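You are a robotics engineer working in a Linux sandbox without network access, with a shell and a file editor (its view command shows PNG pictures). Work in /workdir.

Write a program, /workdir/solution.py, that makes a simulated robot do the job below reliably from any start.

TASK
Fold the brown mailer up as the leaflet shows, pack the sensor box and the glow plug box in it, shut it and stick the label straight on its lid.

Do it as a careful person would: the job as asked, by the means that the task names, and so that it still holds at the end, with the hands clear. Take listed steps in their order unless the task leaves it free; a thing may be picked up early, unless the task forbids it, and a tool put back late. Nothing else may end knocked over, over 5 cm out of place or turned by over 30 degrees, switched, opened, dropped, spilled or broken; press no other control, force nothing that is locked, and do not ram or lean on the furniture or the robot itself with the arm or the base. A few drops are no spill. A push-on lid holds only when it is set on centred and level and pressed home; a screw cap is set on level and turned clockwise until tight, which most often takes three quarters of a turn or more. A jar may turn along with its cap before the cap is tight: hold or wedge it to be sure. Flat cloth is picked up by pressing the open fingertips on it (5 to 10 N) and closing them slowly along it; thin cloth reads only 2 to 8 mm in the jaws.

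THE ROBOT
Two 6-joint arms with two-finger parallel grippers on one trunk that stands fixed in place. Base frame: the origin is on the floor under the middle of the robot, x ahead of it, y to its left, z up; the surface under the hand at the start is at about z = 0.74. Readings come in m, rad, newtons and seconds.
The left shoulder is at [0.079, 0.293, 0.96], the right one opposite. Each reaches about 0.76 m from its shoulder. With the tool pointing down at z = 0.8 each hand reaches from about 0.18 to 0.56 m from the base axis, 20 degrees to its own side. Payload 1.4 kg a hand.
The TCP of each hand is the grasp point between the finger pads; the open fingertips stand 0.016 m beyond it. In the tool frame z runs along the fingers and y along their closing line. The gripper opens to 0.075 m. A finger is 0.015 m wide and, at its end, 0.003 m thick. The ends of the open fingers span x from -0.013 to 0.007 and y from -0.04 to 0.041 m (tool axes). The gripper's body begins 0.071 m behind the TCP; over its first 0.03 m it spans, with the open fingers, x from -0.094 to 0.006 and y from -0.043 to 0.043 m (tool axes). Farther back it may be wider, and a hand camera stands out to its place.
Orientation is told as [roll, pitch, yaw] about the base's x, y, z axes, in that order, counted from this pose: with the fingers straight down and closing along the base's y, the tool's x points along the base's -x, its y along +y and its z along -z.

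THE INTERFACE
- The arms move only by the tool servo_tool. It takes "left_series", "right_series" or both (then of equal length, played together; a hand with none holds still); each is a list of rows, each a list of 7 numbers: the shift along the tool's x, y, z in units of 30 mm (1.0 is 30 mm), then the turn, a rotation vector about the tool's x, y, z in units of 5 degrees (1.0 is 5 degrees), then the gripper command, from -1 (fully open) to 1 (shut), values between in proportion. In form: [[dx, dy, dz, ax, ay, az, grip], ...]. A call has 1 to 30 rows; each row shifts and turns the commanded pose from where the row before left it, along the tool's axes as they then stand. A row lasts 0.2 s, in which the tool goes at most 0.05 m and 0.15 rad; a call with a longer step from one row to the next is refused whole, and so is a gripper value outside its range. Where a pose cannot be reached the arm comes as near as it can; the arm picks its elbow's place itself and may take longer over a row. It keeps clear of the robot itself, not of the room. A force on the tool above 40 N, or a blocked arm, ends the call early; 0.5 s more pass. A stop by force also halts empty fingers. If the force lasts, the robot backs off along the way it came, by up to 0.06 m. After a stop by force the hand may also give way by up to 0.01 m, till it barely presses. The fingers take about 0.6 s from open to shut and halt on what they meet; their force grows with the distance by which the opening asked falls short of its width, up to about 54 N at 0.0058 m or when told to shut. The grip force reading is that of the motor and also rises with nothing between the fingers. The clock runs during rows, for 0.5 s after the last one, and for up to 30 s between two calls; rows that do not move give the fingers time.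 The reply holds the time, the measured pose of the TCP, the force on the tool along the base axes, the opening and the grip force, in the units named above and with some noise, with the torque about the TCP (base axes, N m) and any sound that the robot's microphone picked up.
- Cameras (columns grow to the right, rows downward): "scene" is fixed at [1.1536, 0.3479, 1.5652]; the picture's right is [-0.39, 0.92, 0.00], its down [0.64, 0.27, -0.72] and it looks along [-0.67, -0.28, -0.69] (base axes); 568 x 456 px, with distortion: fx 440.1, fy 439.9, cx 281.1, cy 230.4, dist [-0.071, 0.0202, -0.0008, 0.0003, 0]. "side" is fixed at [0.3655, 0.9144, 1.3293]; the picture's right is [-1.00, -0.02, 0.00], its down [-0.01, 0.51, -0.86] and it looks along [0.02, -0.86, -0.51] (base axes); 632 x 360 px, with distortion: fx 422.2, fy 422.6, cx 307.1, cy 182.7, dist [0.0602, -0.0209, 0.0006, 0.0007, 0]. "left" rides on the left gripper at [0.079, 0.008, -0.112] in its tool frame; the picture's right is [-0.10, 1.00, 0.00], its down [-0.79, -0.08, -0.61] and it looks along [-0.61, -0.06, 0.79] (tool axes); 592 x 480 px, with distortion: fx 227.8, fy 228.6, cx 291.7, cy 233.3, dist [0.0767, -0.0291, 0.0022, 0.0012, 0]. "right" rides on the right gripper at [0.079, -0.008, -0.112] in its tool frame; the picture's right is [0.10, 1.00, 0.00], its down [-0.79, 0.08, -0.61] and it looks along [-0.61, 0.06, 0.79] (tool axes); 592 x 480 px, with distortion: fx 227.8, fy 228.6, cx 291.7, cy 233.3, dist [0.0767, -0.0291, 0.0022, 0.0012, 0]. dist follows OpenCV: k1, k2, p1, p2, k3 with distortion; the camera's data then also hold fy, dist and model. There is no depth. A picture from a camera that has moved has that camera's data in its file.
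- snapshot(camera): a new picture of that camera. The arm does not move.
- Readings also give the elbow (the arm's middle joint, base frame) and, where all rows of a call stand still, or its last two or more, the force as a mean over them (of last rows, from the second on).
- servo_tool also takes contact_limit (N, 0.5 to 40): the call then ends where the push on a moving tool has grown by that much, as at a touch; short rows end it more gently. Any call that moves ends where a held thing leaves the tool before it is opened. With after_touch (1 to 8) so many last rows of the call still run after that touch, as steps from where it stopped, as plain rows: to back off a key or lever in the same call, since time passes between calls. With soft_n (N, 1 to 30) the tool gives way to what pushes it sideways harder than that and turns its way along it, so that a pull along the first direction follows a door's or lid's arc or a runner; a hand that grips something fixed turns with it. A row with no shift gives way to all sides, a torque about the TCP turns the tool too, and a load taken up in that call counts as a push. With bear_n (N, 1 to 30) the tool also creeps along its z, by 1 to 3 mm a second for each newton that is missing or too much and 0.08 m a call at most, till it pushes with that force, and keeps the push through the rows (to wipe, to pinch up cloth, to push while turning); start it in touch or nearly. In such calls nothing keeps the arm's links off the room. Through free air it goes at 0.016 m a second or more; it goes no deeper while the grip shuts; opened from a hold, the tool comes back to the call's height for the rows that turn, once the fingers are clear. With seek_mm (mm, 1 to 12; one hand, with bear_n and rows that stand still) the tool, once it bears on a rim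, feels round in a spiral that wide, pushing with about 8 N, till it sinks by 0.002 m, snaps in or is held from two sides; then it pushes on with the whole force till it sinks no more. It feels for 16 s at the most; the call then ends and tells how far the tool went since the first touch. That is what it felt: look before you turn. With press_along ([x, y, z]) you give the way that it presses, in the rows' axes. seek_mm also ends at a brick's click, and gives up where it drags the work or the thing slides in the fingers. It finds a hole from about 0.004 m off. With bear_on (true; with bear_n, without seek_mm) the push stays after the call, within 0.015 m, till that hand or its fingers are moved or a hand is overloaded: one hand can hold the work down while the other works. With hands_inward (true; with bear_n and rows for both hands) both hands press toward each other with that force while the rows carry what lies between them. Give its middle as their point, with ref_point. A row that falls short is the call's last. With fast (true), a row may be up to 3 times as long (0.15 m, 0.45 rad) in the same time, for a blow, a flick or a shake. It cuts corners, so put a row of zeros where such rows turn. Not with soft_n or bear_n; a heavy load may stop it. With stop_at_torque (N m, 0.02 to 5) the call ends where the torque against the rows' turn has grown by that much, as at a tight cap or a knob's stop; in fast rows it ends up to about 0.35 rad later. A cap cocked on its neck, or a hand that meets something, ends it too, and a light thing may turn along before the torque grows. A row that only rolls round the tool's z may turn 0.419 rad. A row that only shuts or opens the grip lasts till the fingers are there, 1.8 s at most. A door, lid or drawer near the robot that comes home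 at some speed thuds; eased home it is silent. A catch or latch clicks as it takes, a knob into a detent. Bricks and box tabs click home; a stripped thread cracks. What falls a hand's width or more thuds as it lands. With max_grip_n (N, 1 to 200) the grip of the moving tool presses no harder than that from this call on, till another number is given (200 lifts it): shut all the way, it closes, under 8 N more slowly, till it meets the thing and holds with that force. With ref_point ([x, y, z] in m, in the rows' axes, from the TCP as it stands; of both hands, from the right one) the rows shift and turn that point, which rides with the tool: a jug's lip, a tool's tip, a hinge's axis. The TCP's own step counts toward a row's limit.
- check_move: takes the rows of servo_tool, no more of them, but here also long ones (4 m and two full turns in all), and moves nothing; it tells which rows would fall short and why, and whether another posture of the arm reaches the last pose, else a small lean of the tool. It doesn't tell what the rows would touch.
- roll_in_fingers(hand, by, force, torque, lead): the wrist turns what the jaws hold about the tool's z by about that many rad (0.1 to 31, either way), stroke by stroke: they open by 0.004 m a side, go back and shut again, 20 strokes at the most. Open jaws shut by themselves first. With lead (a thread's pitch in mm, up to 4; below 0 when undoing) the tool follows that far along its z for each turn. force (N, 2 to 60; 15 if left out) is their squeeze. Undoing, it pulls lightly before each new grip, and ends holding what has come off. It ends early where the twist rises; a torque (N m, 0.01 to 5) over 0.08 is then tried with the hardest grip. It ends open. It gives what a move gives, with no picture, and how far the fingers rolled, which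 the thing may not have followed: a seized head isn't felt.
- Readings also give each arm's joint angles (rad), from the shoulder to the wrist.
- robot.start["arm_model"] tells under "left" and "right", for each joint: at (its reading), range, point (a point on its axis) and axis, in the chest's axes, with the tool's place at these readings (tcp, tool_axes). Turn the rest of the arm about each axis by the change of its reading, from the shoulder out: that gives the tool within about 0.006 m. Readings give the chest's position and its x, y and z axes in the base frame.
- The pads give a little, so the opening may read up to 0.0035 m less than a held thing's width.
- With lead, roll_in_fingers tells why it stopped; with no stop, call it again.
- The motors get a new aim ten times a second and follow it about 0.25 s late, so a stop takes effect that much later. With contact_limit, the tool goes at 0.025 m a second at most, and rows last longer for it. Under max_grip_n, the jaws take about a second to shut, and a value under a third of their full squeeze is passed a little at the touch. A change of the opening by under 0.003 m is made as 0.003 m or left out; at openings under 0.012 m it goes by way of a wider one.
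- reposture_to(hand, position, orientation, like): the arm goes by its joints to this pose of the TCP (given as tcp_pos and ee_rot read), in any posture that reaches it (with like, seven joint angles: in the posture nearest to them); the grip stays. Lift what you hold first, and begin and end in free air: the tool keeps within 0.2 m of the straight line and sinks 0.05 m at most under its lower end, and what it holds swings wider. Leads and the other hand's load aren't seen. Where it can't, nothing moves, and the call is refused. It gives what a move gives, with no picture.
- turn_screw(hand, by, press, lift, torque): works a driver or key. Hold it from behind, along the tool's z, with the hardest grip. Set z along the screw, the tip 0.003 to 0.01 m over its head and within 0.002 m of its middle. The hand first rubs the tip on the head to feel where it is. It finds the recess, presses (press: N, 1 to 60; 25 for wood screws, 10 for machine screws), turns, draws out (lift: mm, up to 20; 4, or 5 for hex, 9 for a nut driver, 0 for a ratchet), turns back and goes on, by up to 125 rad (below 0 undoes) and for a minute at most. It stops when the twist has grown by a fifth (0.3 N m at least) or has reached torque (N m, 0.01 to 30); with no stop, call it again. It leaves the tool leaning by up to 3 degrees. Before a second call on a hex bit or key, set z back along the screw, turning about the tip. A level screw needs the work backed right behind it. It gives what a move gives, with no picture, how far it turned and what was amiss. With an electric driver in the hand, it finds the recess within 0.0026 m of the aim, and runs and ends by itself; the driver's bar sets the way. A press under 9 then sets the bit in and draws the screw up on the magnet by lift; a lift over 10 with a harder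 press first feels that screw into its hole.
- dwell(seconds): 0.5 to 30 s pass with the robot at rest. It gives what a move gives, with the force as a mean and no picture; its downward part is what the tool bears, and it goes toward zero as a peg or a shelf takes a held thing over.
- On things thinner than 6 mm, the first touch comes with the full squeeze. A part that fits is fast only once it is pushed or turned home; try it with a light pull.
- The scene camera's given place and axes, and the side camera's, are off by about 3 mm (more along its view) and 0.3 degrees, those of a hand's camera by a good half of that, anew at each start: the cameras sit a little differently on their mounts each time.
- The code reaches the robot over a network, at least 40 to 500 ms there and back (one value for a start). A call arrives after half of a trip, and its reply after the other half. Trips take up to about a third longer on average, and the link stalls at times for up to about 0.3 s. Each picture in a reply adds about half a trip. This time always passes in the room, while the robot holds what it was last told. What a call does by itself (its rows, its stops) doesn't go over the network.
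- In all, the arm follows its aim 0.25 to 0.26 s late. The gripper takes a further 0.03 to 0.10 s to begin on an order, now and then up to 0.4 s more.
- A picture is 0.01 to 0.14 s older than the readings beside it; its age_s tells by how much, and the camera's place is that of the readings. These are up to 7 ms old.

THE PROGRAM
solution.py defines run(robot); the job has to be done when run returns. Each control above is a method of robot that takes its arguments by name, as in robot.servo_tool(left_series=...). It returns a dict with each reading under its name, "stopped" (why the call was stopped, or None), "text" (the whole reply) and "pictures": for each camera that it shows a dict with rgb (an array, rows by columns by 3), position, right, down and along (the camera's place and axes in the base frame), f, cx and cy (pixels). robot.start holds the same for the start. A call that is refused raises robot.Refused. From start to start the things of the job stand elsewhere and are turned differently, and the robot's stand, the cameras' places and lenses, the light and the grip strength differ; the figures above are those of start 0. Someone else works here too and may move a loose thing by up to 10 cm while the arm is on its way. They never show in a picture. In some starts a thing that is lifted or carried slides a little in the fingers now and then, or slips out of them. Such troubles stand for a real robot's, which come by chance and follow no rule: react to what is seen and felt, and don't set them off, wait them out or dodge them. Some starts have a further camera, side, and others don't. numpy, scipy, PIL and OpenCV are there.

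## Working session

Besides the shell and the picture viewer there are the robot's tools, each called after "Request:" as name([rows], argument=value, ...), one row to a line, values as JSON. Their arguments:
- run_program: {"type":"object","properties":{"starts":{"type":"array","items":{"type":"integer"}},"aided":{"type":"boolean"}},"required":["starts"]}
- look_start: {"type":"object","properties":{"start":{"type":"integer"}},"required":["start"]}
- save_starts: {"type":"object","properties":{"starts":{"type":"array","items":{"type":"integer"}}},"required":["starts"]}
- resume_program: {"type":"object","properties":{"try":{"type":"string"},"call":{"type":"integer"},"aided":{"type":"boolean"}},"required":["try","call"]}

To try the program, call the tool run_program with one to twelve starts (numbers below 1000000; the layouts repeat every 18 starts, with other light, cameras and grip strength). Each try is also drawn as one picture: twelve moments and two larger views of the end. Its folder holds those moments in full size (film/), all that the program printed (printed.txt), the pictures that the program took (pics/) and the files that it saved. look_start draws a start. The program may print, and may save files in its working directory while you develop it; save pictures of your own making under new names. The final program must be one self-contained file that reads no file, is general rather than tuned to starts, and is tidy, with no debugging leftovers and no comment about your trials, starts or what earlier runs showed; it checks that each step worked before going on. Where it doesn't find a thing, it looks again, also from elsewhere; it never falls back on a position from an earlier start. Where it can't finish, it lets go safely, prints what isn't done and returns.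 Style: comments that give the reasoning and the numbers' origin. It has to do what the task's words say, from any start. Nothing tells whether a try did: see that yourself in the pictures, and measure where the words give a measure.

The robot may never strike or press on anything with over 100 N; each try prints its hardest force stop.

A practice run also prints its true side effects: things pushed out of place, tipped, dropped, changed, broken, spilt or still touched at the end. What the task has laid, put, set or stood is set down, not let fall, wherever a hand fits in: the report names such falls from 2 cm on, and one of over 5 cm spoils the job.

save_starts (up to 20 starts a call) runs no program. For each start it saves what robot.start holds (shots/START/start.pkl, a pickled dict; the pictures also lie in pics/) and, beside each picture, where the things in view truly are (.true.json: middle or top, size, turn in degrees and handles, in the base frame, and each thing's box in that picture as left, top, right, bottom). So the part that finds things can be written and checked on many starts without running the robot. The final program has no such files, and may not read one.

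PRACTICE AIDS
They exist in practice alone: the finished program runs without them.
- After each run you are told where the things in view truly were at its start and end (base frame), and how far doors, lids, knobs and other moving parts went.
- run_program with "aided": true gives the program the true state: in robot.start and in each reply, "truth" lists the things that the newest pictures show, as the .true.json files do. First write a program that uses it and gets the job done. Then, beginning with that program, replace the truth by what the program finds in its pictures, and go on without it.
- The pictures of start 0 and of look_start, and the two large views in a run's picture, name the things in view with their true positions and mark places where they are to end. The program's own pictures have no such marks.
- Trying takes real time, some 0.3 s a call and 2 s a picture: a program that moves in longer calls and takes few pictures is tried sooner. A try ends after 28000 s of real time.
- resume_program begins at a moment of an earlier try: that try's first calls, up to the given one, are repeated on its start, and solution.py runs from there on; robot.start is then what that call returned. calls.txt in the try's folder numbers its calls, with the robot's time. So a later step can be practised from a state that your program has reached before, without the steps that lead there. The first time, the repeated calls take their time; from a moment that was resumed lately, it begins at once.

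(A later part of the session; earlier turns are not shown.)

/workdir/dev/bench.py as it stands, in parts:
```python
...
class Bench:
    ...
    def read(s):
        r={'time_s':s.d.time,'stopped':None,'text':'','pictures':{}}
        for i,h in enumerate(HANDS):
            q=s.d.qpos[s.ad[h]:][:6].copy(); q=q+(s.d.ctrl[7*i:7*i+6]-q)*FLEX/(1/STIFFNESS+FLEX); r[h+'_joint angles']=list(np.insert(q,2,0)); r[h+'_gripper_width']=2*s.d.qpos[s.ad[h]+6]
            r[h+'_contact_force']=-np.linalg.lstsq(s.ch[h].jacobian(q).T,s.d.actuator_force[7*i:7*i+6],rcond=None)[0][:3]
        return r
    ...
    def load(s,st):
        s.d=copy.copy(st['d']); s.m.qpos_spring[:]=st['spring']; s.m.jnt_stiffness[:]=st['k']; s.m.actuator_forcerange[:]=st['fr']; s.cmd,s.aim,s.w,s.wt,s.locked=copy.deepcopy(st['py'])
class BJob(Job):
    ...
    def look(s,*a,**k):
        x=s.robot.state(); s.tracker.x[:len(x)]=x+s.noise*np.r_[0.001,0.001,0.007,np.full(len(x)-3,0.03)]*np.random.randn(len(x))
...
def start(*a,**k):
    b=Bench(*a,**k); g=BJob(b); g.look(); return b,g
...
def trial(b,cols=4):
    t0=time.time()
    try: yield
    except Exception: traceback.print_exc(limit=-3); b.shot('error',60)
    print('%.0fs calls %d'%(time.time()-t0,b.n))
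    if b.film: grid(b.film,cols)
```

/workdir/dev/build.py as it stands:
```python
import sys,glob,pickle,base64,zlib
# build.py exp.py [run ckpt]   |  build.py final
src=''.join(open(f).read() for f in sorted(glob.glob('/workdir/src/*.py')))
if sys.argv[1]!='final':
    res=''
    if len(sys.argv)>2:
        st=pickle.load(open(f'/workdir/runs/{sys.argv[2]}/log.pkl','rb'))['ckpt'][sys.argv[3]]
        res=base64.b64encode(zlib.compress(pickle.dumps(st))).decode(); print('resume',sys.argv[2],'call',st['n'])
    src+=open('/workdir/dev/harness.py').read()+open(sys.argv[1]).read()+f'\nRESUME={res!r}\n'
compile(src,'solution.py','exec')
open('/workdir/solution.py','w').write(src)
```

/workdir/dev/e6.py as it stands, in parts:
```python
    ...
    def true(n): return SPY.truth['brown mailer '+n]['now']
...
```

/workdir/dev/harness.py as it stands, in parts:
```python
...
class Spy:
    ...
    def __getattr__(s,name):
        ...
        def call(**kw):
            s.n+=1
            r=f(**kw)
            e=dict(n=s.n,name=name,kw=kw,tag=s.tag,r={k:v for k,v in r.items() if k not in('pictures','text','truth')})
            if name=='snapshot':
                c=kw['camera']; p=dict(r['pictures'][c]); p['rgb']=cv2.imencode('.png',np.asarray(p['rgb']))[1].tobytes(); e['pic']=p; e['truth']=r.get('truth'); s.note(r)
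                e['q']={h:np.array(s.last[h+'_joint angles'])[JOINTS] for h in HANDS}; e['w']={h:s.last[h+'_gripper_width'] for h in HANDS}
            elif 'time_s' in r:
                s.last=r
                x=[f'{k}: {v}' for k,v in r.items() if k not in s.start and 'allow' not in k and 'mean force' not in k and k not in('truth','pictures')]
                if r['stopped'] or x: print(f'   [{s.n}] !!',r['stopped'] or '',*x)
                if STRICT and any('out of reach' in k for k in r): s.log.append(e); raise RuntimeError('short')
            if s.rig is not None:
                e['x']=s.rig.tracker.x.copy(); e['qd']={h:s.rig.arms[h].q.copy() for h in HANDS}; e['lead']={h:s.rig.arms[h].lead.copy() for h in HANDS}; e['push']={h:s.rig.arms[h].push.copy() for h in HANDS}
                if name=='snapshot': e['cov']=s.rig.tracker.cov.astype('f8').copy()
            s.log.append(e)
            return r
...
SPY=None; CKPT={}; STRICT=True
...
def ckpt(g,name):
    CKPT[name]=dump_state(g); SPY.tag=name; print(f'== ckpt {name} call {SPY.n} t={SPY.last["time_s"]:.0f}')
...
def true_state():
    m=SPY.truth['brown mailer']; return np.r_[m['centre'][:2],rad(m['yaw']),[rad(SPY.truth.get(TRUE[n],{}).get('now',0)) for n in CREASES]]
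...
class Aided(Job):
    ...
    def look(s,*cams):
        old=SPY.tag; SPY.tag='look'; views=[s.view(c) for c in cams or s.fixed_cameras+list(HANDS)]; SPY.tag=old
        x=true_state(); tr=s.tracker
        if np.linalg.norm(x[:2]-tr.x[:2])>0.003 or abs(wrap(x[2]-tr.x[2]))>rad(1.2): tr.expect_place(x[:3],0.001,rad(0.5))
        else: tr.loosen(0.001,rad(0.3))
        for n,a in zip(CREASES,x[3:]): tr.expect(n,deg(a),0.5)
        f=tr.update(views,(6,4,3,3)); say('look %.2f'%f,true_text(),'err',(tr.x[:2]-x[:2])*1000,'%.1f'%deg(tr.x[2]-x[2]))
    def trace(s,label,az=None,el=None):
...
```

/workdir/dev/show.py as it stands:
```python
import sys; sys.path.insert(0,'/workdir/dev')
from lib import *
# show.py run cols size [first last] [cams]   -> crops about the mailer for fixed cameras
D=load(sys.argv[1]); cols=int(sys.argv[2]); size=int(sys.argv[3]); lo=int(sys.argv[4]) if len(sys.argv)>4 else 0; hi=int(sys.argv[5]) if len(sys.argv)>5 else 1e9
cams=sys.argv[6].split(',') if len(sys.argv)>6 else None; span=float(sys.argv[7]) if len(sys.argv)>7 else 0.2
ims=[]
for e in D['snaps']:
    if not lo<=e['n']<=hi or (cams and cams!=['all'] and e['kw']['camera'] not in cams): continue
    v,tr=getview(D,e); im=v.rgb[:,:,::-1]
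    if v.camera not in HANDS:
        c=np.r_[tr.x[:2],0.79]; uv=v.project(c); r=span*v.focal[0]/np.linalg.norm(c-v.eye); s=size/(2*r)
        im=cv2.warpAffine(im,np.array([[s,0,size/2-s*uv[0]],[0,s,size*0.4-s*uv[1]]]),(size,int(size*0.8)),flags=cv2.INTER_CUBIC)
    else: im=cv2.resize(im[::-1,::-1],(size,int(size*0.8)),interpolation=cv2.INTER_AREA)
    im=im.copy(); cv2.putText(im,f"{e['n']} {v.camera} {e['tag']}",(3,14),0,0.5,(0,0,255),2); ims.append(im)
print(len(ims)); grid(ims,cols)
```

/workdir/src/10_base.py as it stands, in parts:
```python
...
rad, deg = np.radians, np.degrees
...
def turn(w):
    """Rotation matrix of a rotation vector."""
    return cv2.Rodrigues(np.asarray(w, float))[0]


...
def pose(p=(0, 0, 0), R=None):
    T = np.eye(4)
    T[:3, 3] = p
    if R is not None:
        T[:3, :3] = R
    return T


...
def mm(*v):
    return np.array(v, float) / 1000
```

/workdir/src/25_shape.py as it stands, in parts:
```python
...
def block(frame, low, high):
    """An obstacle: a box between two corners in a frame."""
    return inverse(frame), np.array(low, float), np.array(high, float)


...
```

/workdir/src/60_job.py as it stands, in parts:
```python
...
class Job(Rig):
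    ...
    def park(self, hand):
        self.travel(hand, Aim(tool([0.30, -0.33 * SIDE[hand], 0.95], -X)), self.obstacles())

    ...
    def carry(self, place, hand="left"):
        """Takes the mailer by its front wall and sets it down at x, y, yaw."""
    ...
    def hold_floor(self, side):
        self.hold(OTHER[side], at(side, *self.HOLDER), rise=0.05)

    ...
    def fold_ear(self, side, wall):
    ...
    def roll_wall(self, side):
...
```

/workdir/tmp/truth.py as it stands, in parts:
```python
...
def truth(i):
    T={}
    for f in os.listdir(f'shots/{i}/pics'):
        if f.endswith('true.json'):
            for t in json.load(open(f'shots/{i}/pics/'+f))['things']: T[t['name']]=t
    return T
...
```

Request:
resume_program(try="025_start1", call=198, aided=true)

```text
start 1: the program ran to its end; ended at 347 s after 148 calls; force stops 2, the hardest at 43 N; side effects: none; picture: runs/026_start1/film.png
truly, at the start (base frame, m): brown mailer middle [0.471, 0.086, 0.741], turned -44.0 degrees; sensor box middle [0.391, 0.435, 0.75], turned 142.0 degrees; brown mailer inside top [0.473, 0.089, 0.743], turned -44.0 degrees; glow plug box middle [0.525, 0.424, 0.749], turned 44.0 degrees; label middle [0.477, -0.326, 0.815], turned -94.0 degrees; brown mailer front wall middle [0.41, 0.024, 0.741], turned to 0.0 degrees (shut 90.0, open 0.0); brown mailer left front ear middle [0.329, 0.103, 0.741], turned to -0.0 degrees (shut 90.0, open 0.0); brown mailer left inner wall middle [0.326, 0.225, 0.741], turned to 0.0 degrees (shut 90.0, open 0.0); brown mailer left wall top middle [0.353, 0.2, 0.741], turned to 0.0 degrees (shut 90.0, open 0.0); brown mailer left outer wall middle [0.379, 0.174, 0.741], turned to -0.0 degrees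 (shut 90.0, open 0.0); brown mailer left back ear middle [0.448, 0.227, 0.741], turned to 0.0 degrees (shut 90.0, open 0.0); brown mailer right front ear middle [0.493, -0.055, 0.741], turned to -0.0 degrees (shut 90.0, open 0.0); brown mailer left lid wing middle [0.514, 0.285, 0.741], turned to 0.0 degrees (shut 90.0, open 0.0); brown mailer back wall middle [0.531, 0.149, 0.741], turned to -0.0 degrees (shut 90.0, open 0.0); brown mailer right outer wall middle [0.562, -0.002, 0.741], turned to -0.0 degrees (shut 90.0, open 0.0); brown mailer right wall top middle [0.589, -0.027, 0.741], turned to 0.0 degrees (shut 90.0, open 0.0)
truly, at the end (base frame, m): brown mailer middle [0.401, 0.001, 0.742], turned -92.0 degrees; sensor box middle [0.391, 0.435, 0.75], turned 142.0 degrees; brown mailer inside top [0.405, 0.001, 0.743], turned -92.0 degrees; glow plug box middle [0.534, 0.41, 0.749], turned 46.0 degrees; label middle [0.476, -0.323, 0.815], turned -102.0 degrees; brown mailer right front ear middle [0.35, -0.098, 0.78], turned to 62.5 degrees (shut 90.0, open 0.0); brown mailer back wall middle [0.476, -0.001, 0.768], turned to 52.4 degrees (shut 90.0, open 0.0); brown mailer front wall middle [0.333, 0.003, 0.772], turned to 64.7 degrees (shut 90.0, open 0.0); brown mailer right outer wall middle [0.398, -0.126, 0.742], turned to 0.0 degrees (shut 90.0, open 0.0); brown mailer right back ear middle [0.454, -0.099, 0.781], turned to 70.7 degrees (shut 90.0, open 0.0); brown mailer left outer wall middle [0.405, 0.128, 0.742], turned to 0.0 degrees (shut 90.0, open 0.0); brown mailer left back ear middle [0.479, 0.112, 0.767], turned to -1.3 degrees (shut 90.0, open 0.0); brown mailer left front ear middle [0.337, 0.117, 0.77], turned to -1.4 degrees (shut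 90.0, open 0.0); brown mailer right wall top middle [0.396, -0.163, 0.742], turned to -0.1 degrees (shut 90.0, open 0.0); brown mailer right inner wall middle [0.395, -0.198, 0.751], turned to 16.0 degrees (shut 90.0, open 0.0); brown mailer lid middle [0.525, -0.003, 0.838], turned to 4.2 degrees (shut 90.0, open 0.0)
truly, parts that move: brown mailer front wall turns from 90 (shut) to 0 (open) degrees: 0 at the start, 0 to 135.1 on the way, 64.7 at the end; brown mailer left front ear turns from 90 (shut) to 0 (open) degrees: -0 at the start, -1.4 to -0 on the way, -1.4 at the end; brown mailer left inner wall turns from 90 (shut) to 0 (open) degrees: 0 at the start, -0.1 to 42.5 on the way, 17.2 at the end; brown mailer left wall top turns from 90 (shut) to 0 (open) degrees: 0 at the start, -0.1 to 1.9 on the way, -0 at the end; brown mailer left outer wall turns from 90 (shut) to 0 (open) degrees: -0 at the start, -0.1 to 0.8 on the way, 0 at the end; brown mailer left back ear turns from 90 (shut) to 0 (open) degrees: 0 at the start, -2.2 to 0 on the way, -1.3 at the end; brown mailer right front ear turns from 90 (shut) to 0 (open) degrees: -0 at the start, -1.5 to 134.4 on the way, 62.5 at the end; brown mailer left lid wing turns from 90 (shut) to 0 (open) degrees: 0 at the start, 0 to 0.1 on the way, 0.1 at the end
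 the hardest at 43 N
   [310] !!  stops so far: 2, the hardest at 43 N
   [311] !!  stops so far: 2, the hardest at 43 N
   [312] !!  stops so far: 2, the hardest at 43 N
   [313] !!  stops so far: 2, the hardest at 43 N
   [314] !!  stops so far: 2, the hardest at 43 N
[316 t=329] roll  l off[8.4 3.3 10.2] F[ 0.  0. -25.] w0 r off[-1.2 4.1 2.6] F[1. -0.4 3.1] w10 | (403,0,-90) front=60 back=52 lid=4 tuck=19 LI=17 RFE=69 RBE=71 RI=16
   [317] !!  stops so far: 2, the hardest at 43 N
   [318] !!  stops so far: 2, the hardest at 43 N
   [319] !!  stops so far: 2, the hardest at 43 N
[321 t=332] roll  l off[8.4 3.3 10.2] F[ 0.  0. -25.] w0 r off[-0.3 0.1 4.3] F[2.4 -1.2 4.8] w60 | (403,0,-90) front=60 back=52 lid=4 tuck=19 LI=17 RFE=69 RBE=71 RI=16
   [322] !!  stops so far: 2, the hardest at 43 N
   [323] !!  stops so far: 2, the hardest at 43 N
[325 t=334] roll  l off[8.4 3.3 10.2] F[ 0.  0. -25.] w0 r off[0.2 -0.3 -1.6] F[1.4 -0.9 3.1] w63 | (403,0,-90) front=60 back=52 lid=4 tuck=19 LI=17 RFE=69 RBE=71 RI=16
   [326] !!  stops so far: 2, the hardest at 43 N
   [327] !!  stops so far: 2, the hardest at 43 N
[329 t=337] roll  l off[8.4 3.3 10.2] F[ 0.  0. -25.] w0 r off[2.9 0.5 -2. ] F[2.5 -1.8 5.2] w57 | (403,0,-90) front=60 back=52 lid=4 tuck=19 LI=17 RFE=69 RBE=71 RI=16
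   [330] !!  stops so far: 2, the hardest at 43 N
   [331] !!  stops so far: 2, the hardest at 43 N
[333 t=340] roll  l off[8.4 3.3 10.2] F[ 0.  0. -25.] w0 r off[2.1 -0.4 -2.4] F[1.6 -2.2 5.6] w51 | (403,0,-90) front=60 back=52 lid=4 tuck=19 LI=17 RFE=69 RBE=71 RI=16
   [334] !!  stops so far: 2, the hardest at 43 N
   [335] !!  stops so far: 2, the hardest at 43 N
[337 t=342] roll  l off[8.4 3.3 10.2] F[ 0.  0. -25.] w0 r off[2.4 0.4 -0.2] F[1.3 -2.6 6.4] w38 | (403,0,-90) front=60 back=52 lid=4 tuck=19 LI=17 RFE=69 RBE=71 RI=16
   [338] !!  stops so far: 2, the hardest at 43 N
[340 t=344] roll  l off[8.4 3.3 10.2] F[ 0.  0. -25.] w0 r off[3.8 -1.2 -0.1] F[1. -2.7 6.4] w18 | (403,0,-91) front=60 back=52 lid=4 tuck=19 LI=17 RFE=69 RBE=71 RI=16
   [341] !!  stops so far: 2, the hardest at 43 N
[343 t=345] pinch  l off[8.4 3.3 10.2] F[ 0.  0. -25.] w0 r off[3.4 -0.7 0.1] F[1. -2.7 6.4] w0 | (403,0,-91) front=60 back=52 lid=4 tuck=19 LI=17 RFE=69 RBE=71 RI=16
   [344] !!  stops so far: 2, the hardest at 43 N
[346 t=347] free  l off[8.4 3.3 10.2] F[ 0.  0. -25.] w0 | (401,1,-92) front=65 back=52 lid=4 tuck=19 LI=17 RFE=63 RBE=71 RI=16
== ckpt rolled call 346 t=347
== ckpt end call 346 t=347
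```

```bash
cd /workdir && grep -v "stops so far: [0-9], the hardest at [0-9]* N$" runs/026_start1/printed.txt | cut -c1-220 | head -40; grep -n "!!" runs/026_start1/printed.txt | grep -v "!!  stops" | cut -c1-400; python3 dev/show.py 026_start1 5 320 240 330 scene 0.24
```

```text
[206 t=219] gripped  l off[0.8 0.5 0.4] F[-0.5 1.1 -0.2] w3 | (377,0,-90) front=74 back=65 lid=4 tuck=19
[207 t=221] carried  | (377,0,-90) front=74 back=65 lid=4 tuck=19
[214 t=225] look 0.77 (402,-1,-91) front=74 back=65 lid=4 tuck=19 err [0.3 0.2] 0.5
== ckpt turned call 214 t=225
[221 t=236] down  l off[-0.5 -3.5 -1.1] F[ 0.  0. -20.] w74 | (402,-1,-91) front=74 back=65 lid=4 tuck=19
[222 t=241] gripped  l off[-0.4 -3.3 -1.4] F[ 0.  0. -20.] w69
[224 t=245] stroked  l off[-3.6 -3.3 0.1] F[ 3.5  0. -25. ] w66 | (402,1,-91) front=74 back=65 lid=4 tuck=19 LI=42
[227 t=249] free  | (402,0,-90) front=74 back=65 lid=4 tuck=19 LI=17
[229 t=249] look 0.67 (402,0,-90) front=74 back=65 lid=4 tuck=19 LI=17 err [0.6 0.5] -0.4
[236 t=258] down  r off[0.1 -5.9 -1.9] F[ 0.  0. -20.] w75 | (402,0,-91) front=74 back=65 lid=4 tuck=19 LI=17
[237 t=264] gripped  r off[-0.2 -5.2 -1.3] F[ 0.  0. -20.] w71
[239 t=268] stroked  r off[2.1 -5.4 0.2] F[-3.5  0. -25. ] w67 | (402,-2,-90) front=74 back=65 lid=4 tuck=19 LI=17 RT=7 RI=38
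[242 t=271] free  | (402,2,-90) front=74 back=65 lid=4 tuck=19 LI=17 RI=16
[244 t=271] look 0.66 (402,2,-90) front=74 back=65 lid=4 tuck=19 LI=17 RI=16 err [ 0.6 -1.1] -0.1
== ckpt inner call 245 t=273
[255 t=286] at ear  l off[1.3 -3.2 1.7] F[ 0.  0. -25.] w0 r off[1.4 -2.8 -1.4] F[-2.  0.5 -0.6] w0 | (403,1,-90) front=73 back=65 lid=4 tuck=19 LI=17 RI=16
[260 t=290] ear  l off[1.3 -3.2 1.7] F[ 0.  0. -25.] w0 r off[-3. -0.4 1.7] F[0.3 0. 1.9] w0 | (403,1,-90) front=78 back=65 lid=4 tuck=19 LI=17 RFE=53 RI=16
[263 t=291] ear  l off[1.3 -3.2 1.7] F[ 0.  0. -25.] w0 r off[-0.3 3.1 1.5] F[1.4 -0.5 1.4] w0 | (403,1,-90) front=73 back=65 lid=4 tuck=19 LI=17 RFE=93 RI=16
[267 t=294] ear  l off[1. -3.6 1.6] F[ 0.  0. -25.] w0 r off[-1.4 -0.6 1. ] F[0.5 -0.9 0.3] w0 | (403,1,-90) front=60 back=65 lid=4 tuck=19 LI=17 RFE=134 RI=16
[269 t=296] free  l off[1. -3.6 1.6] F[ 0.  0. -25.] w0 | (403,1,-90) front=60 back=65 lid=4 tuck=19 LI=17 RFE=70 RI=16
[271 t=296] look 0.71 (403,1,-90) front=60 back=65 lid=4 tuck=19 LI=17 RFE=70 RI=16 err [0.  0.3] -0.4
[276 t=300] at ear  l off[1.1 -3.6 1.6] F[ 0.  0. -25.] w0 r off[-1.6 -0.8 -1.5] F[1.8 -0.3 1.6] w0 | (403,1,-90) front=60 back=65 lid=4 tuck=19 LI=17 RFE=70 RI=16
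[282 t=304] ear  l off[1. -3.  2.3] F[ 0.  0. -25.] w0 r off[2.1 1.9 0.6] F[2.2 -1.8 1.9] w0 | (403,1,-90) front=60 back=74 lid=4 tuck=19 LI=17 RFE=70 RBE=45 RI=16
[287 t=308] ear  l off[1. -3.  2.3] F[ 0.  0. -25.] w0 r off[-0.1 -1.1 0.2] F[1.4 -1.3 1.5] w0 | (403,1,-90) front=60 back=68 lid=4 tuck=19 LI=17 RFE=70 RBE=96 RI=16
[294 t=312] ear  l off[1. -3.  2.3] F[ 0.  0. -25.] w0 r off[-0.8 3.2 1.3] F[3.2 -2.6 1.9] w0 | (403,1,-90) front=60 back=52 lid=4 tuck=19 LI=17 RFE=70 RBE=130 RI=16
[296 t=315] free  l off[1. -3.  2.3] F[ 0.  0. -25.] w0 | (403,1,-90) front=60 back=52 lid=4 tuck=19 LI=17 RFE=70 RBE=71 RI=16
[298 t=315] look 0.83 (403,1,-90) front=60 back=52 lid=4 tuck=19 LI=17 RFE=70 RBE=71 RI=16 err [0.  0.5] -0.4
== ckpt ears call 298 t=315
   [300] !! stopped in row 2 (right hand): the force on the tool passed its limit at 40 N (the readings are from after the stop); the commanded pose is now the measured one stops so far: 1, the hardest at 40 N stopped in
   [303] !! stopped in row 3 (right hand): the force on the tool passed its limit at 43 N (the readings are from after the stop); the commanded pose is now the measured one stops so far: 2, the hardest at 43 N stopped in
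[305 t=322] roll  l off[8.4 3.3 10.2] F[ 0.  0. -25.] w0 | (403,0,-90) front=60 back=52 lid=4 tuck=19 LI=17 RFE=69 RBE=71 RI=16
[316 t=329] roll  l off[8.4 3.3 10.2] F[ 0.  0. -25.] w0 r off[-1.2 4.1 2.6] F[1. -0.4 3.1] w10 | (403,0,-90) front=60 back=52 lid=4 tuck=19 LI=17 RFE=69 RBE=71 RI=16
[321 t=332] roll  l off[8.4 3.3 10.2] F[ 0.  0. -25.] w0 r off[-0.3 0.1 4.3] F[2.4 -1.2 4.8] w60 | (403,0,-90) front=60 back=52 lid=4 tuck=19 LI=17 RFE=69 RBE=71 RI=16
[325 t=334] roll  l off[8.4 3.3 10.2] F[ 0.  0. -25.] w0 r off[0.2 -0.3 -1.6] F[1.4 -0.9 3.1] w63 | (403,0,-90) front=60 back=52 lid=4 tuck=19 LI=17 RFE=69 RBE=71 RI=16
[329 t=337] roll  l off[8.4 3.3 10.2] F[ 0.  0. -25.] w0 r off[2.9 0.5 -2. ] F[2.5 -1.8 5.2] w57 | (403,0,-90) front=60 back=52 lid=4 tuck=19 LI=17 RFE=69 RBE=71 RI=16
[333 t=340] roll  l off[8.4 3.3 10.2] F[ 0.  0. -25.] w0 r off[2.1 -0.4 -2.4] F[1.6 -2.2 5.6] w51 | (403,0,-90) front=60 back=52 lid=4 tuck=19 LI=17 RFE=69 RBE=71 RI=16
[337 t=342] roll  l off[8.4 3.3 10.2] F[ 0.  0. -25.] w0 r off[2.4 0.4 -0.2] F[1.3 -2.6 6.4] w38 | (403,0,-90) front=60 back=52 lid=4 tuck=19 LI=17 RFE=69 RBE=71 RI=16
[340 t=344] roll  l off[8.4 3.3 10.2] F[ 0.  0. -25.] w0 r off[3.8 -1.2 -0.1] F[1. -2.7 6.4] w18 | (403,0,-91) front=60 back=52 lid=4 tuck=19 LI=17 RFE=69 RBE=71 RI=16
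[343 t=345] pinch  l off[8.4 3.3 10.2] F[ 0.  0. -25.] w0 r off[3.4 -0.7 0.1] F[1. -2.7 6.4] w0 | (403,0,-91) front=60 back=52 lid=4 tuck=19 LI=17 RFE=69 RBE=71 RI=16
[346 t=347] free  l off[8.4 3.3 10.2] F[ 0.  0. -25.] w0 | (401,1,-92) front=65 back=52 lid=4 tuck=19 LI=17 RFE=63 RBE=71 RI=16
29:   [300] !! stopped in row 2 (right hand): the force on the tool passed its limit at 40 N (the readings are from after the stop); the commanded pose is now the measured one stops so far: 1, the hardest at 40 N stopped in row 2 (right hand): the force on the tool passed its limit at 40 N (the readings are from after the stop); the commanded pose is now the measured one
32:   [303] !! stopped in row 3 (right hand): the force on the tool passed its limit at 43 N (the readings are from after the stop); the commanded pose is now the measured one stops so far: 2, the hardest at 43 N stopped in row 3 (right hand): the force on the tool passed its limit at 43 N (the readings are from after the stop); the commanded pose is now the measured one
18
```

View /workdir/tmp/a.png

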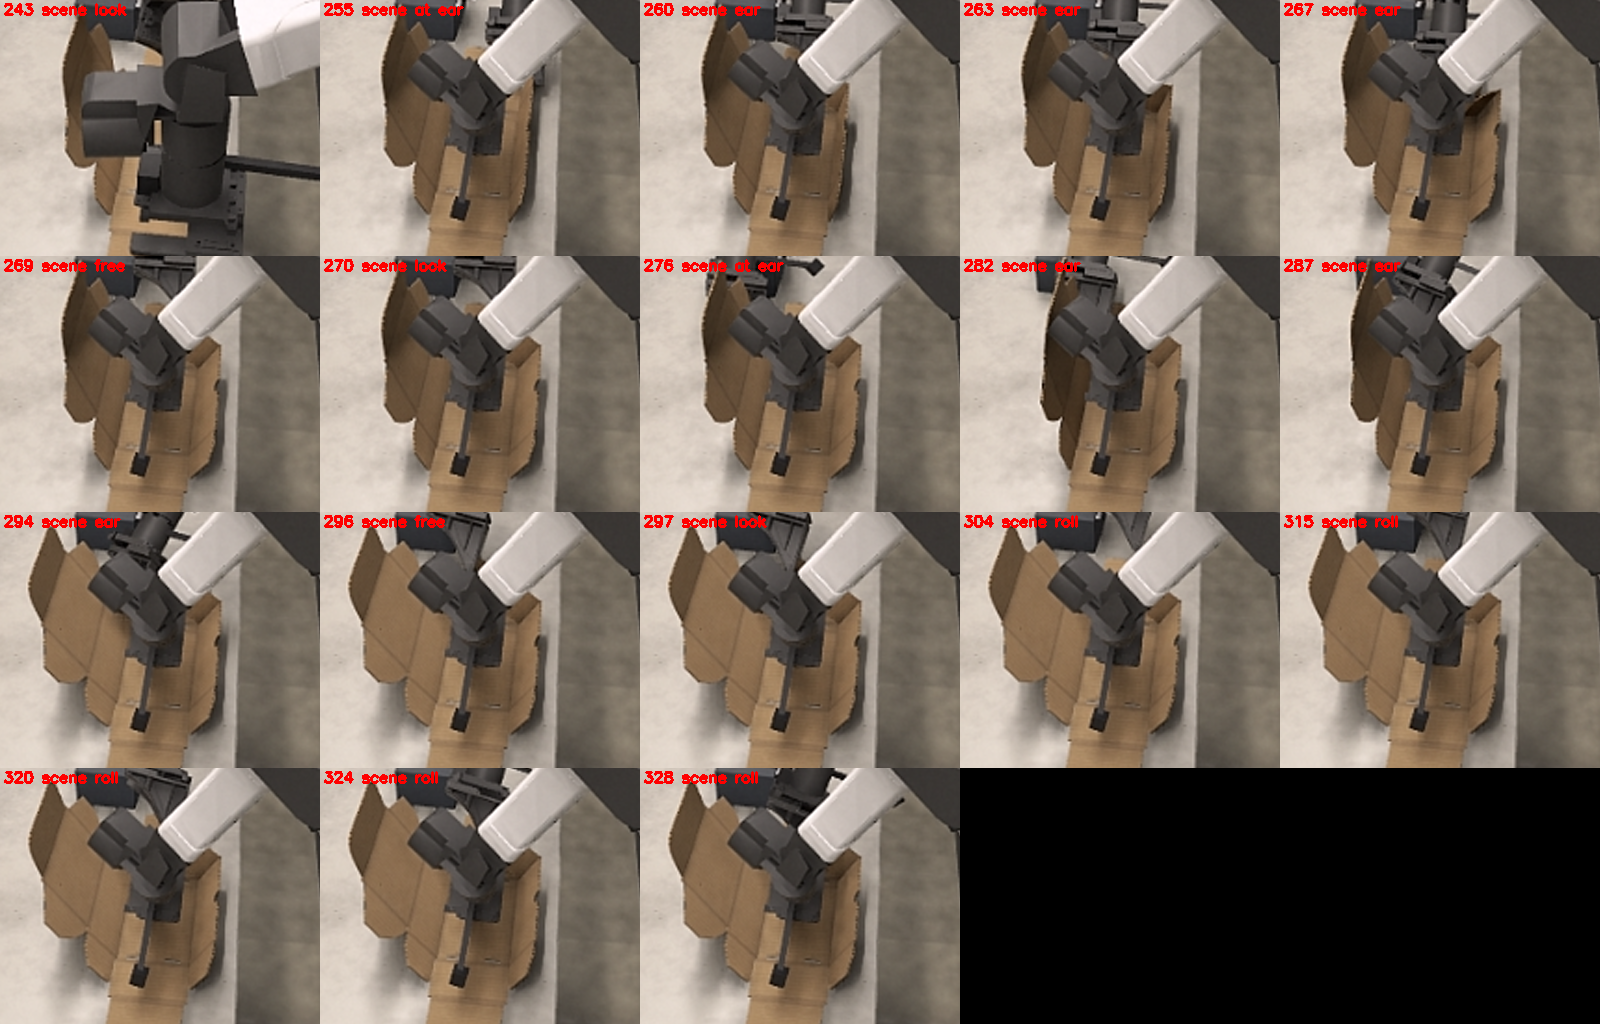

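```bash
cd /workdir && python3 - <<'E'
s=open('dev/harness.py').read()
s=s.replace("and 'mean force' not in k and","and 'mean force' not in k and 'stops so far' not in k and not k.startswith('stopped in') and")
s=s.replace("if STRICT and any('out of reach' in k for k in r)","if STRICT and (r['stopped'] and 'force' in r['stopped'] or any('out of reach' in k for k in r))")
s=s.replace("        x=true_state(); tr=s.tracker\n","""        x=true_state(); tr=s.tracker
        for n in ('sensor box','glow plug box'):
            t=SPY.truth[n]; h=np.array(t['size'])/2; s.things[n]=block(pose(t['centre'],turn(Z*rad(t['yaw']))),-h,h)
        t=SPY.truth['label']; s.things.setdefault('feeder',block(pose(t['centre'],turn(Z*rad(t['yaw']))),mm(-42,-62,-75),mm(105,62,12)))
""")
open('dev/harness.py','w').write(s)
E
python3 - <<'E'
import json,glob
for t in json.load(open(glob.glob('/workdir/shots/1/pics/*scene.true.json')[0]))['things']:
    if 'box' in t['name'] or 'label' in t['name'] or t['name'] in('brown mailer','brown mailer inside'): print(t)
E
cat > dev/e7.py <<'E'
def experiment(g):
    g.film=(); g.look('scene')
    g.carry(np.array([0.39,0.11,rad(-90)])); g.look('scene','left'); ckpt(g,'turned'); g.park('left')
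    g.hold_floor('right'); g.trace=lambda *a:None
    for w in ('front','back'): g.fold_ear('right',w); g.look('right')
    del g.trace; ckpt(g,'ears'); g.film=('side','right')
    g.roll_wall('right'); ckpt(g,'rolled')
E
sed -i 's/^        self.park(OTHER\[hand\])\n        self.go(hand, backed(grasp/XX/' src/60_job.py
cat > tmp/b2.py <<'E'
import sys; sys.path.insert(0,'/workdir/dev')
from bench import *
b,g=start((0.39,0.11,-90),{'front':74,'back':65,'tuck':18,'inner':16})
with trial(b):
    g.hold_floor('right')
    for w in ('front','back'): g.fold_ear('right',w); g.look()
    g.roll_wall('right')
E
python3 tmp/b2.py | cut -c1-190 | tail -n 4; python3 dev/build.py dev/e7.py 026_start1 inner
```

```text
{'name': 'brown mailer', 'centre': [0.471, 0.086, 0.741], 'size': [0.186, 0.108, 0.003], 'yaw': -44.0, 'tilt': 0, 'foot_top_z': [0.74, 0.743], 'box': [226, 225, 298, 284]}
{'name': 'sensor box', 'centre': [0.391, 0.435, 0.75], 'size': [0.075, 0.042, 0.021], 'yaw': 142.0, 'tilt': 0, 'foot_top_z': [0.74, 0.761], 'box': [255, 358, 295, 398]}
{'name': 'brown mailer inside', 'top': [0.473, 0.089, 0.743], 'size': [0.142, 0.081], 'yaw': -44.0}
{'name': 'glow plug box', 'centre': [0.525, 0.424, 0.749], 'size': [0.115, 0.03, 0.019], 'yaw': 44.0, 'tilt': 0, 'foot_top_z': [0.74, 0.759], 'box': [185, 344, 240, 389]}
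{'name': 'label', 'centre': [0.477, -0.326, 0.815], 'size': [0.056, 0.08, 0.0], 'yaw': -94.0, 'tilt': 0, 'foot_top_z': [0.815, 0.816]}
roll      t=69 (390,111,-90) up -0 tilt 0 front=74 back=63 tuck=18 LI=16 RFE=88 RBE=88 RO=89 RT=59 RI=105 | floor/La:13 floor/Lb:13 R_outer/Rb:8 R_inner/Ra:7 
pinch     t=69 (390,112,-90) up -0 tilt 0 front=76 back=62 tuck=18 LI=16 RFE=90 RBE=90 RO=90 RT=50 RI=130 | floor/La:13 floor/Lb:12 R_outer/Rb:45 R_inner/Ra:37 
free      t=71 (390,112,-90) up -0 tilt 0 front=74 back=64 tuck=18 LI=16 RFE=75 RBE=75 RO=47 RT=31 RI=73 | floor/La:13 floor/Lb:13 
5s calls 64
resume 026_start1 call 245
```

Request:
resume_program(try="026_start1", call=245, aided=true)

```text
start 1: the program ran to its end; ended at 367 s after 109 calls; force stops 0; side effects: po mailer is still touched; po mailer right inner is still touched; picture: runs/027_start1/film.png
truly, at the start (base frame, m): brown mailer middle [0.471, 0.086, 0.741], turned -44.0 degrees; sensor box middle [0.391, 0.435, 0.75], turned 142.0 degrees; brown mailer inside top [0.473, 0.089, 0.743], turned -44.0 degrees; glow plug box middle [0.525, 0.424, 0.749], turned 44.0 degrees; label middle [0.477, -0.326, 0.815], turned -94.0 degrees; brown mailer front wall middle [0.41, 0.024, 0.741], turned to 0.0 degrees (shut 90.0, open 0.0); brown mailer left front ear middle [0.329, 0.103, 0.741], turned to -0.0 degrees (shut 90.0, open 0.0); brown mailer left inner wall middle [0.326, 0.225, 0.741], turned to 0.0 degrees (shut 90.0, open 0.0); brown mailer left wall top middle [0.353, 0.2, 0.741], turned to 0.0 degrees (shut 90.0, open 0.0); brown mailer left outer wall middle [0.379, 0.174, 0.741], turned to -0.0 degrees (shut 90.0, open 0.0); brown mailer left back ear middle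 [0.448, 0.227, 0.741], turned to 0.0 degrees (shut 90.0, open 0.0); brown mailer right front ear middle [0.493, -0.055, 0.741], turned to -0.0 degrees (shut 90.0, open 0.0); brown mailer left lid wing middle [0.514, 0.285, 0.741], turned to 0.0 degrees (shut 90.0, open 0.0); brown mailer back wall middle [0.531, 0.149, 0.741], turned to -0.0 degrees (shut 90.0, open 0.0); brown mailer right outer wall middle [0.562, -0.002, 0.741], turned to -0.0 degrees (shut 90.0, open 0.0); brown mailer right wall top middle [0.589, -0.027, 0.741], turned to 0.0 degrees (shut 90.0, open 0.0)
truly, at the end (base frame, m): brown mailer middle [0.385, 0.111, 0.741], turned -94.0 degrees; sensor box middle [0.391, 0.435, 0.75], turned 142.0 degrees; brown mailer inside top [0.389, 0.11, 0.743], turned -94.0 degrees; glow plug box middle [0.534, 0.41, 0.749], turned 46.0 degrees; label middle [0.477, -0.326, 0.815], turned -94.0 degrees; brown mailer right inner wall middle [0.379, 0.027, 0.816], turned to 76.1 degrees (shut 90.0, open 0.0); brown mailer right wall top middle [0.377, -0.005, 0.808], turned to 25.4 degrees (shut 90.0, open 0.0); brown mailer right front ear middle [0.327, 0.019, 0.781], turned to 77.1 degrees (shut 90.0, open 0.0); brown mailer right outer wall middle [0.378, 0.006, 0.773], turned to 69.5 degrees (shut 90.0, open 0.0); brown mailer back wall middle [0.459, 0.106, 0.769], turned to 53.6 degrees (shut 90.0, open 0.0); brown mailer front wall middle [0.313, 0.116, 0.77], turned to 58.1 degrees (shut 90.0, open 0.0); brown mailer right back ear middle [0.433, 0.012, 0.781], turned to 75.9 degrees (shut 90.0, open 0.0); brown mailer left outer wall middle [0.393, 0.237, 0.742], turned to 0.0 degrees (shut 90.0, open 0.0); brown mailer left back ear middle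 [0.466, 0.219, 0.767], turned to -1.2 degrees (shut 90.0, open 0.0); brown mailer left front ear middle [0.321, 0.229, 0.768], turned to -1.3 degrees (shut 90.0, open 0.0); brown mailer lid middle [0.506, 0.102, 0.84], turned to 4.2 degrees (shut 90.0, open 0.0)
truly, parts that move: brown mailer front wall turns from 90 (shut) to 0 (open) degrees: 0 at the start, 0 to 75.9 on the way, 58.1 at the end; brown mailer left front ear turns from 90 (shut) to 0 (open) degrees: -0 at the start, -1.4 to -0 on the way, -1.3 at the end; brown mailer left inner wall turns from 90 (shut) to 0 (open) degrees: 0 at the start, -0.1 to 42.5 on the way, 17.2 at the end; brown mailer left wall top turns from 90 (shut) to 0 (open) degrees: 0 at the start, -0.1 to 1.9 on the way, -0 at the end; brown mailer left outer wall turns from 90 (shut) to 0 (open) degrees: -0 at the start, -0.1 to 0.5 on the way, 0 at the end; brown mailer left back ear turns from 90 (shut) to 0 (open) degrees: 0 at the start, -1.3 to 0 on the way, -1.2 at the end; brown mailer right front ear turns from 90 (shut) to 0 (open) degrees: -0 at the start, -1.4 to 131.9 on the way, 77.1 at the end; brown mailer left lid wing turns from 90 (shut) to 0 (open) degrees: 0 at the start, 0 to 0.1 on the way, 0.1 at the end
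283] gripped  l off[0.2 -0.4 -0.1] F[-0.5 1.2 -1.5] w3 | (402,2,-90) front=74 back=65 lid=4 tuck=19 LI=17 RI=16
[256 t=287] carried  | (402,2,-90) front=74 back=65 lid=4 tuck=19 LI=17 RI=16
[263 t=291] look 0.73 (388,109,-90) front=74 back=65 lid=4 tuck=19 LI=17 RI=16 err [-0.1  0.1] -0.3
== ckpt turned call 263 t=291
[283 t=316] look 0.53 (388,110,-91) front=61 back=65 lid=4 tuck=19 LI=17 RFE=66 RI=16 err [ 1.3 -0.8] 0.2
[302 t=333] look 0.68 (388,110,-91) front=61 back=53 lid=4 tuck=19 LI=17 RFE=66 RBE=64 RI=16 err [ 1.3 -1.3] 0.3
== ckpt ears call 302 t=333
[314 t=342] roll  l off[0.9 -4.  2.1] F[ 0.  0. -25.] w0 r off[-2.6 -2.1 -1. ] F[-1. -0.5 0.2] w0 | (388,110,-91) front=61 back=53 lid=4 tuck=19 LI=17 RFE=66 RBE=64 RO=9 RT=9 RI=33
[322 t=348] roll  l off[0.9 -4.  2.1] F[ 0.  0. -25.] w0 r off[0.5 0.6 -0.3] F[-0.4 -0.1 0.5] w9 | (388,110,-91) front=61 back=53 lid=4 tuck=19 LI=17 RFE=72 RBE=69 RO=60 RT=5 RI=24
[327 t=350] roll  l off[0.9 -4.  2.1] F[ 0.  0. -25.] w0 r off[-0.3 2.6 1.3] F[0.4 -0.6 -0.1] w60 | (388,110,-91) front=61 back=53 lid=4 tuck=19 LI=17 RFE=90 RBE=90 RO=90 RT=7 RI=28
[331 t=353] roll  l off[0.9 -4.  2.1] F[ 0.  0. -25.] w0 r off[1.3 1.3 0.4] F[0.2 -1. -0.5] w63 | (388,110,-91) front=62 back=54 lid=4 tuck=19 LI=17 RFE=110 RBE=106 RO=100 RT=12 RI=36
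[335 t=355] roll  l off[0.9 -4.  2.1] F[ 0.  0. -25.] w0 r off[-3.3 1.5 4.1] F[-0.6 -1. -1.6] w57 | (388,110,-91) front=60 back=54 lid=4 tuck=19 LI=17 RFE=113 RBE=110 RO=102 RT=35 RI=43
[339 t=357] roll  l off[0.9 -4.  2.1] F[ 0.  0. -25.] w0 r off[-8.1 2.7 9.9] F[-0.3 -0.8 -3.2] w51 | (388,110,-91) front=59 back=55 lid=4 tuck=19 LI=17 RFE=114 RBE=112 RO=102 RT=44 RI=53
   [341] !! stopped in row 2 (right hand): the held thing left the tool; the commanded pose is now the measured one
[343 t=360] roll  l off[6.1 -0.2 7.9] F[ 0.  0. -25.] w0 | (389,114,-91) front=57 back=54 lid=4 tuck=19 LI=17 RFE=105 RBE=104 RO=98 RT=32 RI=80
[348 t=364] roll  l off[4.7 0.4 7.2] F[ 0.  0. -25.] w0 r off[-11.7  5.6 24.8] F[-1.4 2.4 -8.4] w23 | (390,115,-91) front=57 back=53 lid=4 tuck=19 LI=17 RFE=89 RBE=89 RO=89 RT=24 RI=112
[351 t=365] pinch  l off[4.7 0.4 7.2] F[ 0.  0. -25.] w0 r off[-11.4  5.4 23.9] F[-1.4 2.4 -8.4] w23 | (390,115,-91) front=57 back=53 lid=4 tuck=19 LI=17 RFE=89 RBE=89 RO=89 RT=24 RI=113
[354 t=366] free  l off[5.7 -1.4 7.9] F[ 0.  0. -25.] w0 | (385,111,-94) front=58 back=54 lid=4 tuck=19 LI=17 RFE=77 RBE=76 RO=70 RT=25 RI=76
== ckpt rolled call 354 t=366
== ckpt end call 354 t=366
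```

```bash
cd /workdir && python3 dev/show.py 027_start1 4 400 318 356 side,right 0.17
```

```text
18
```

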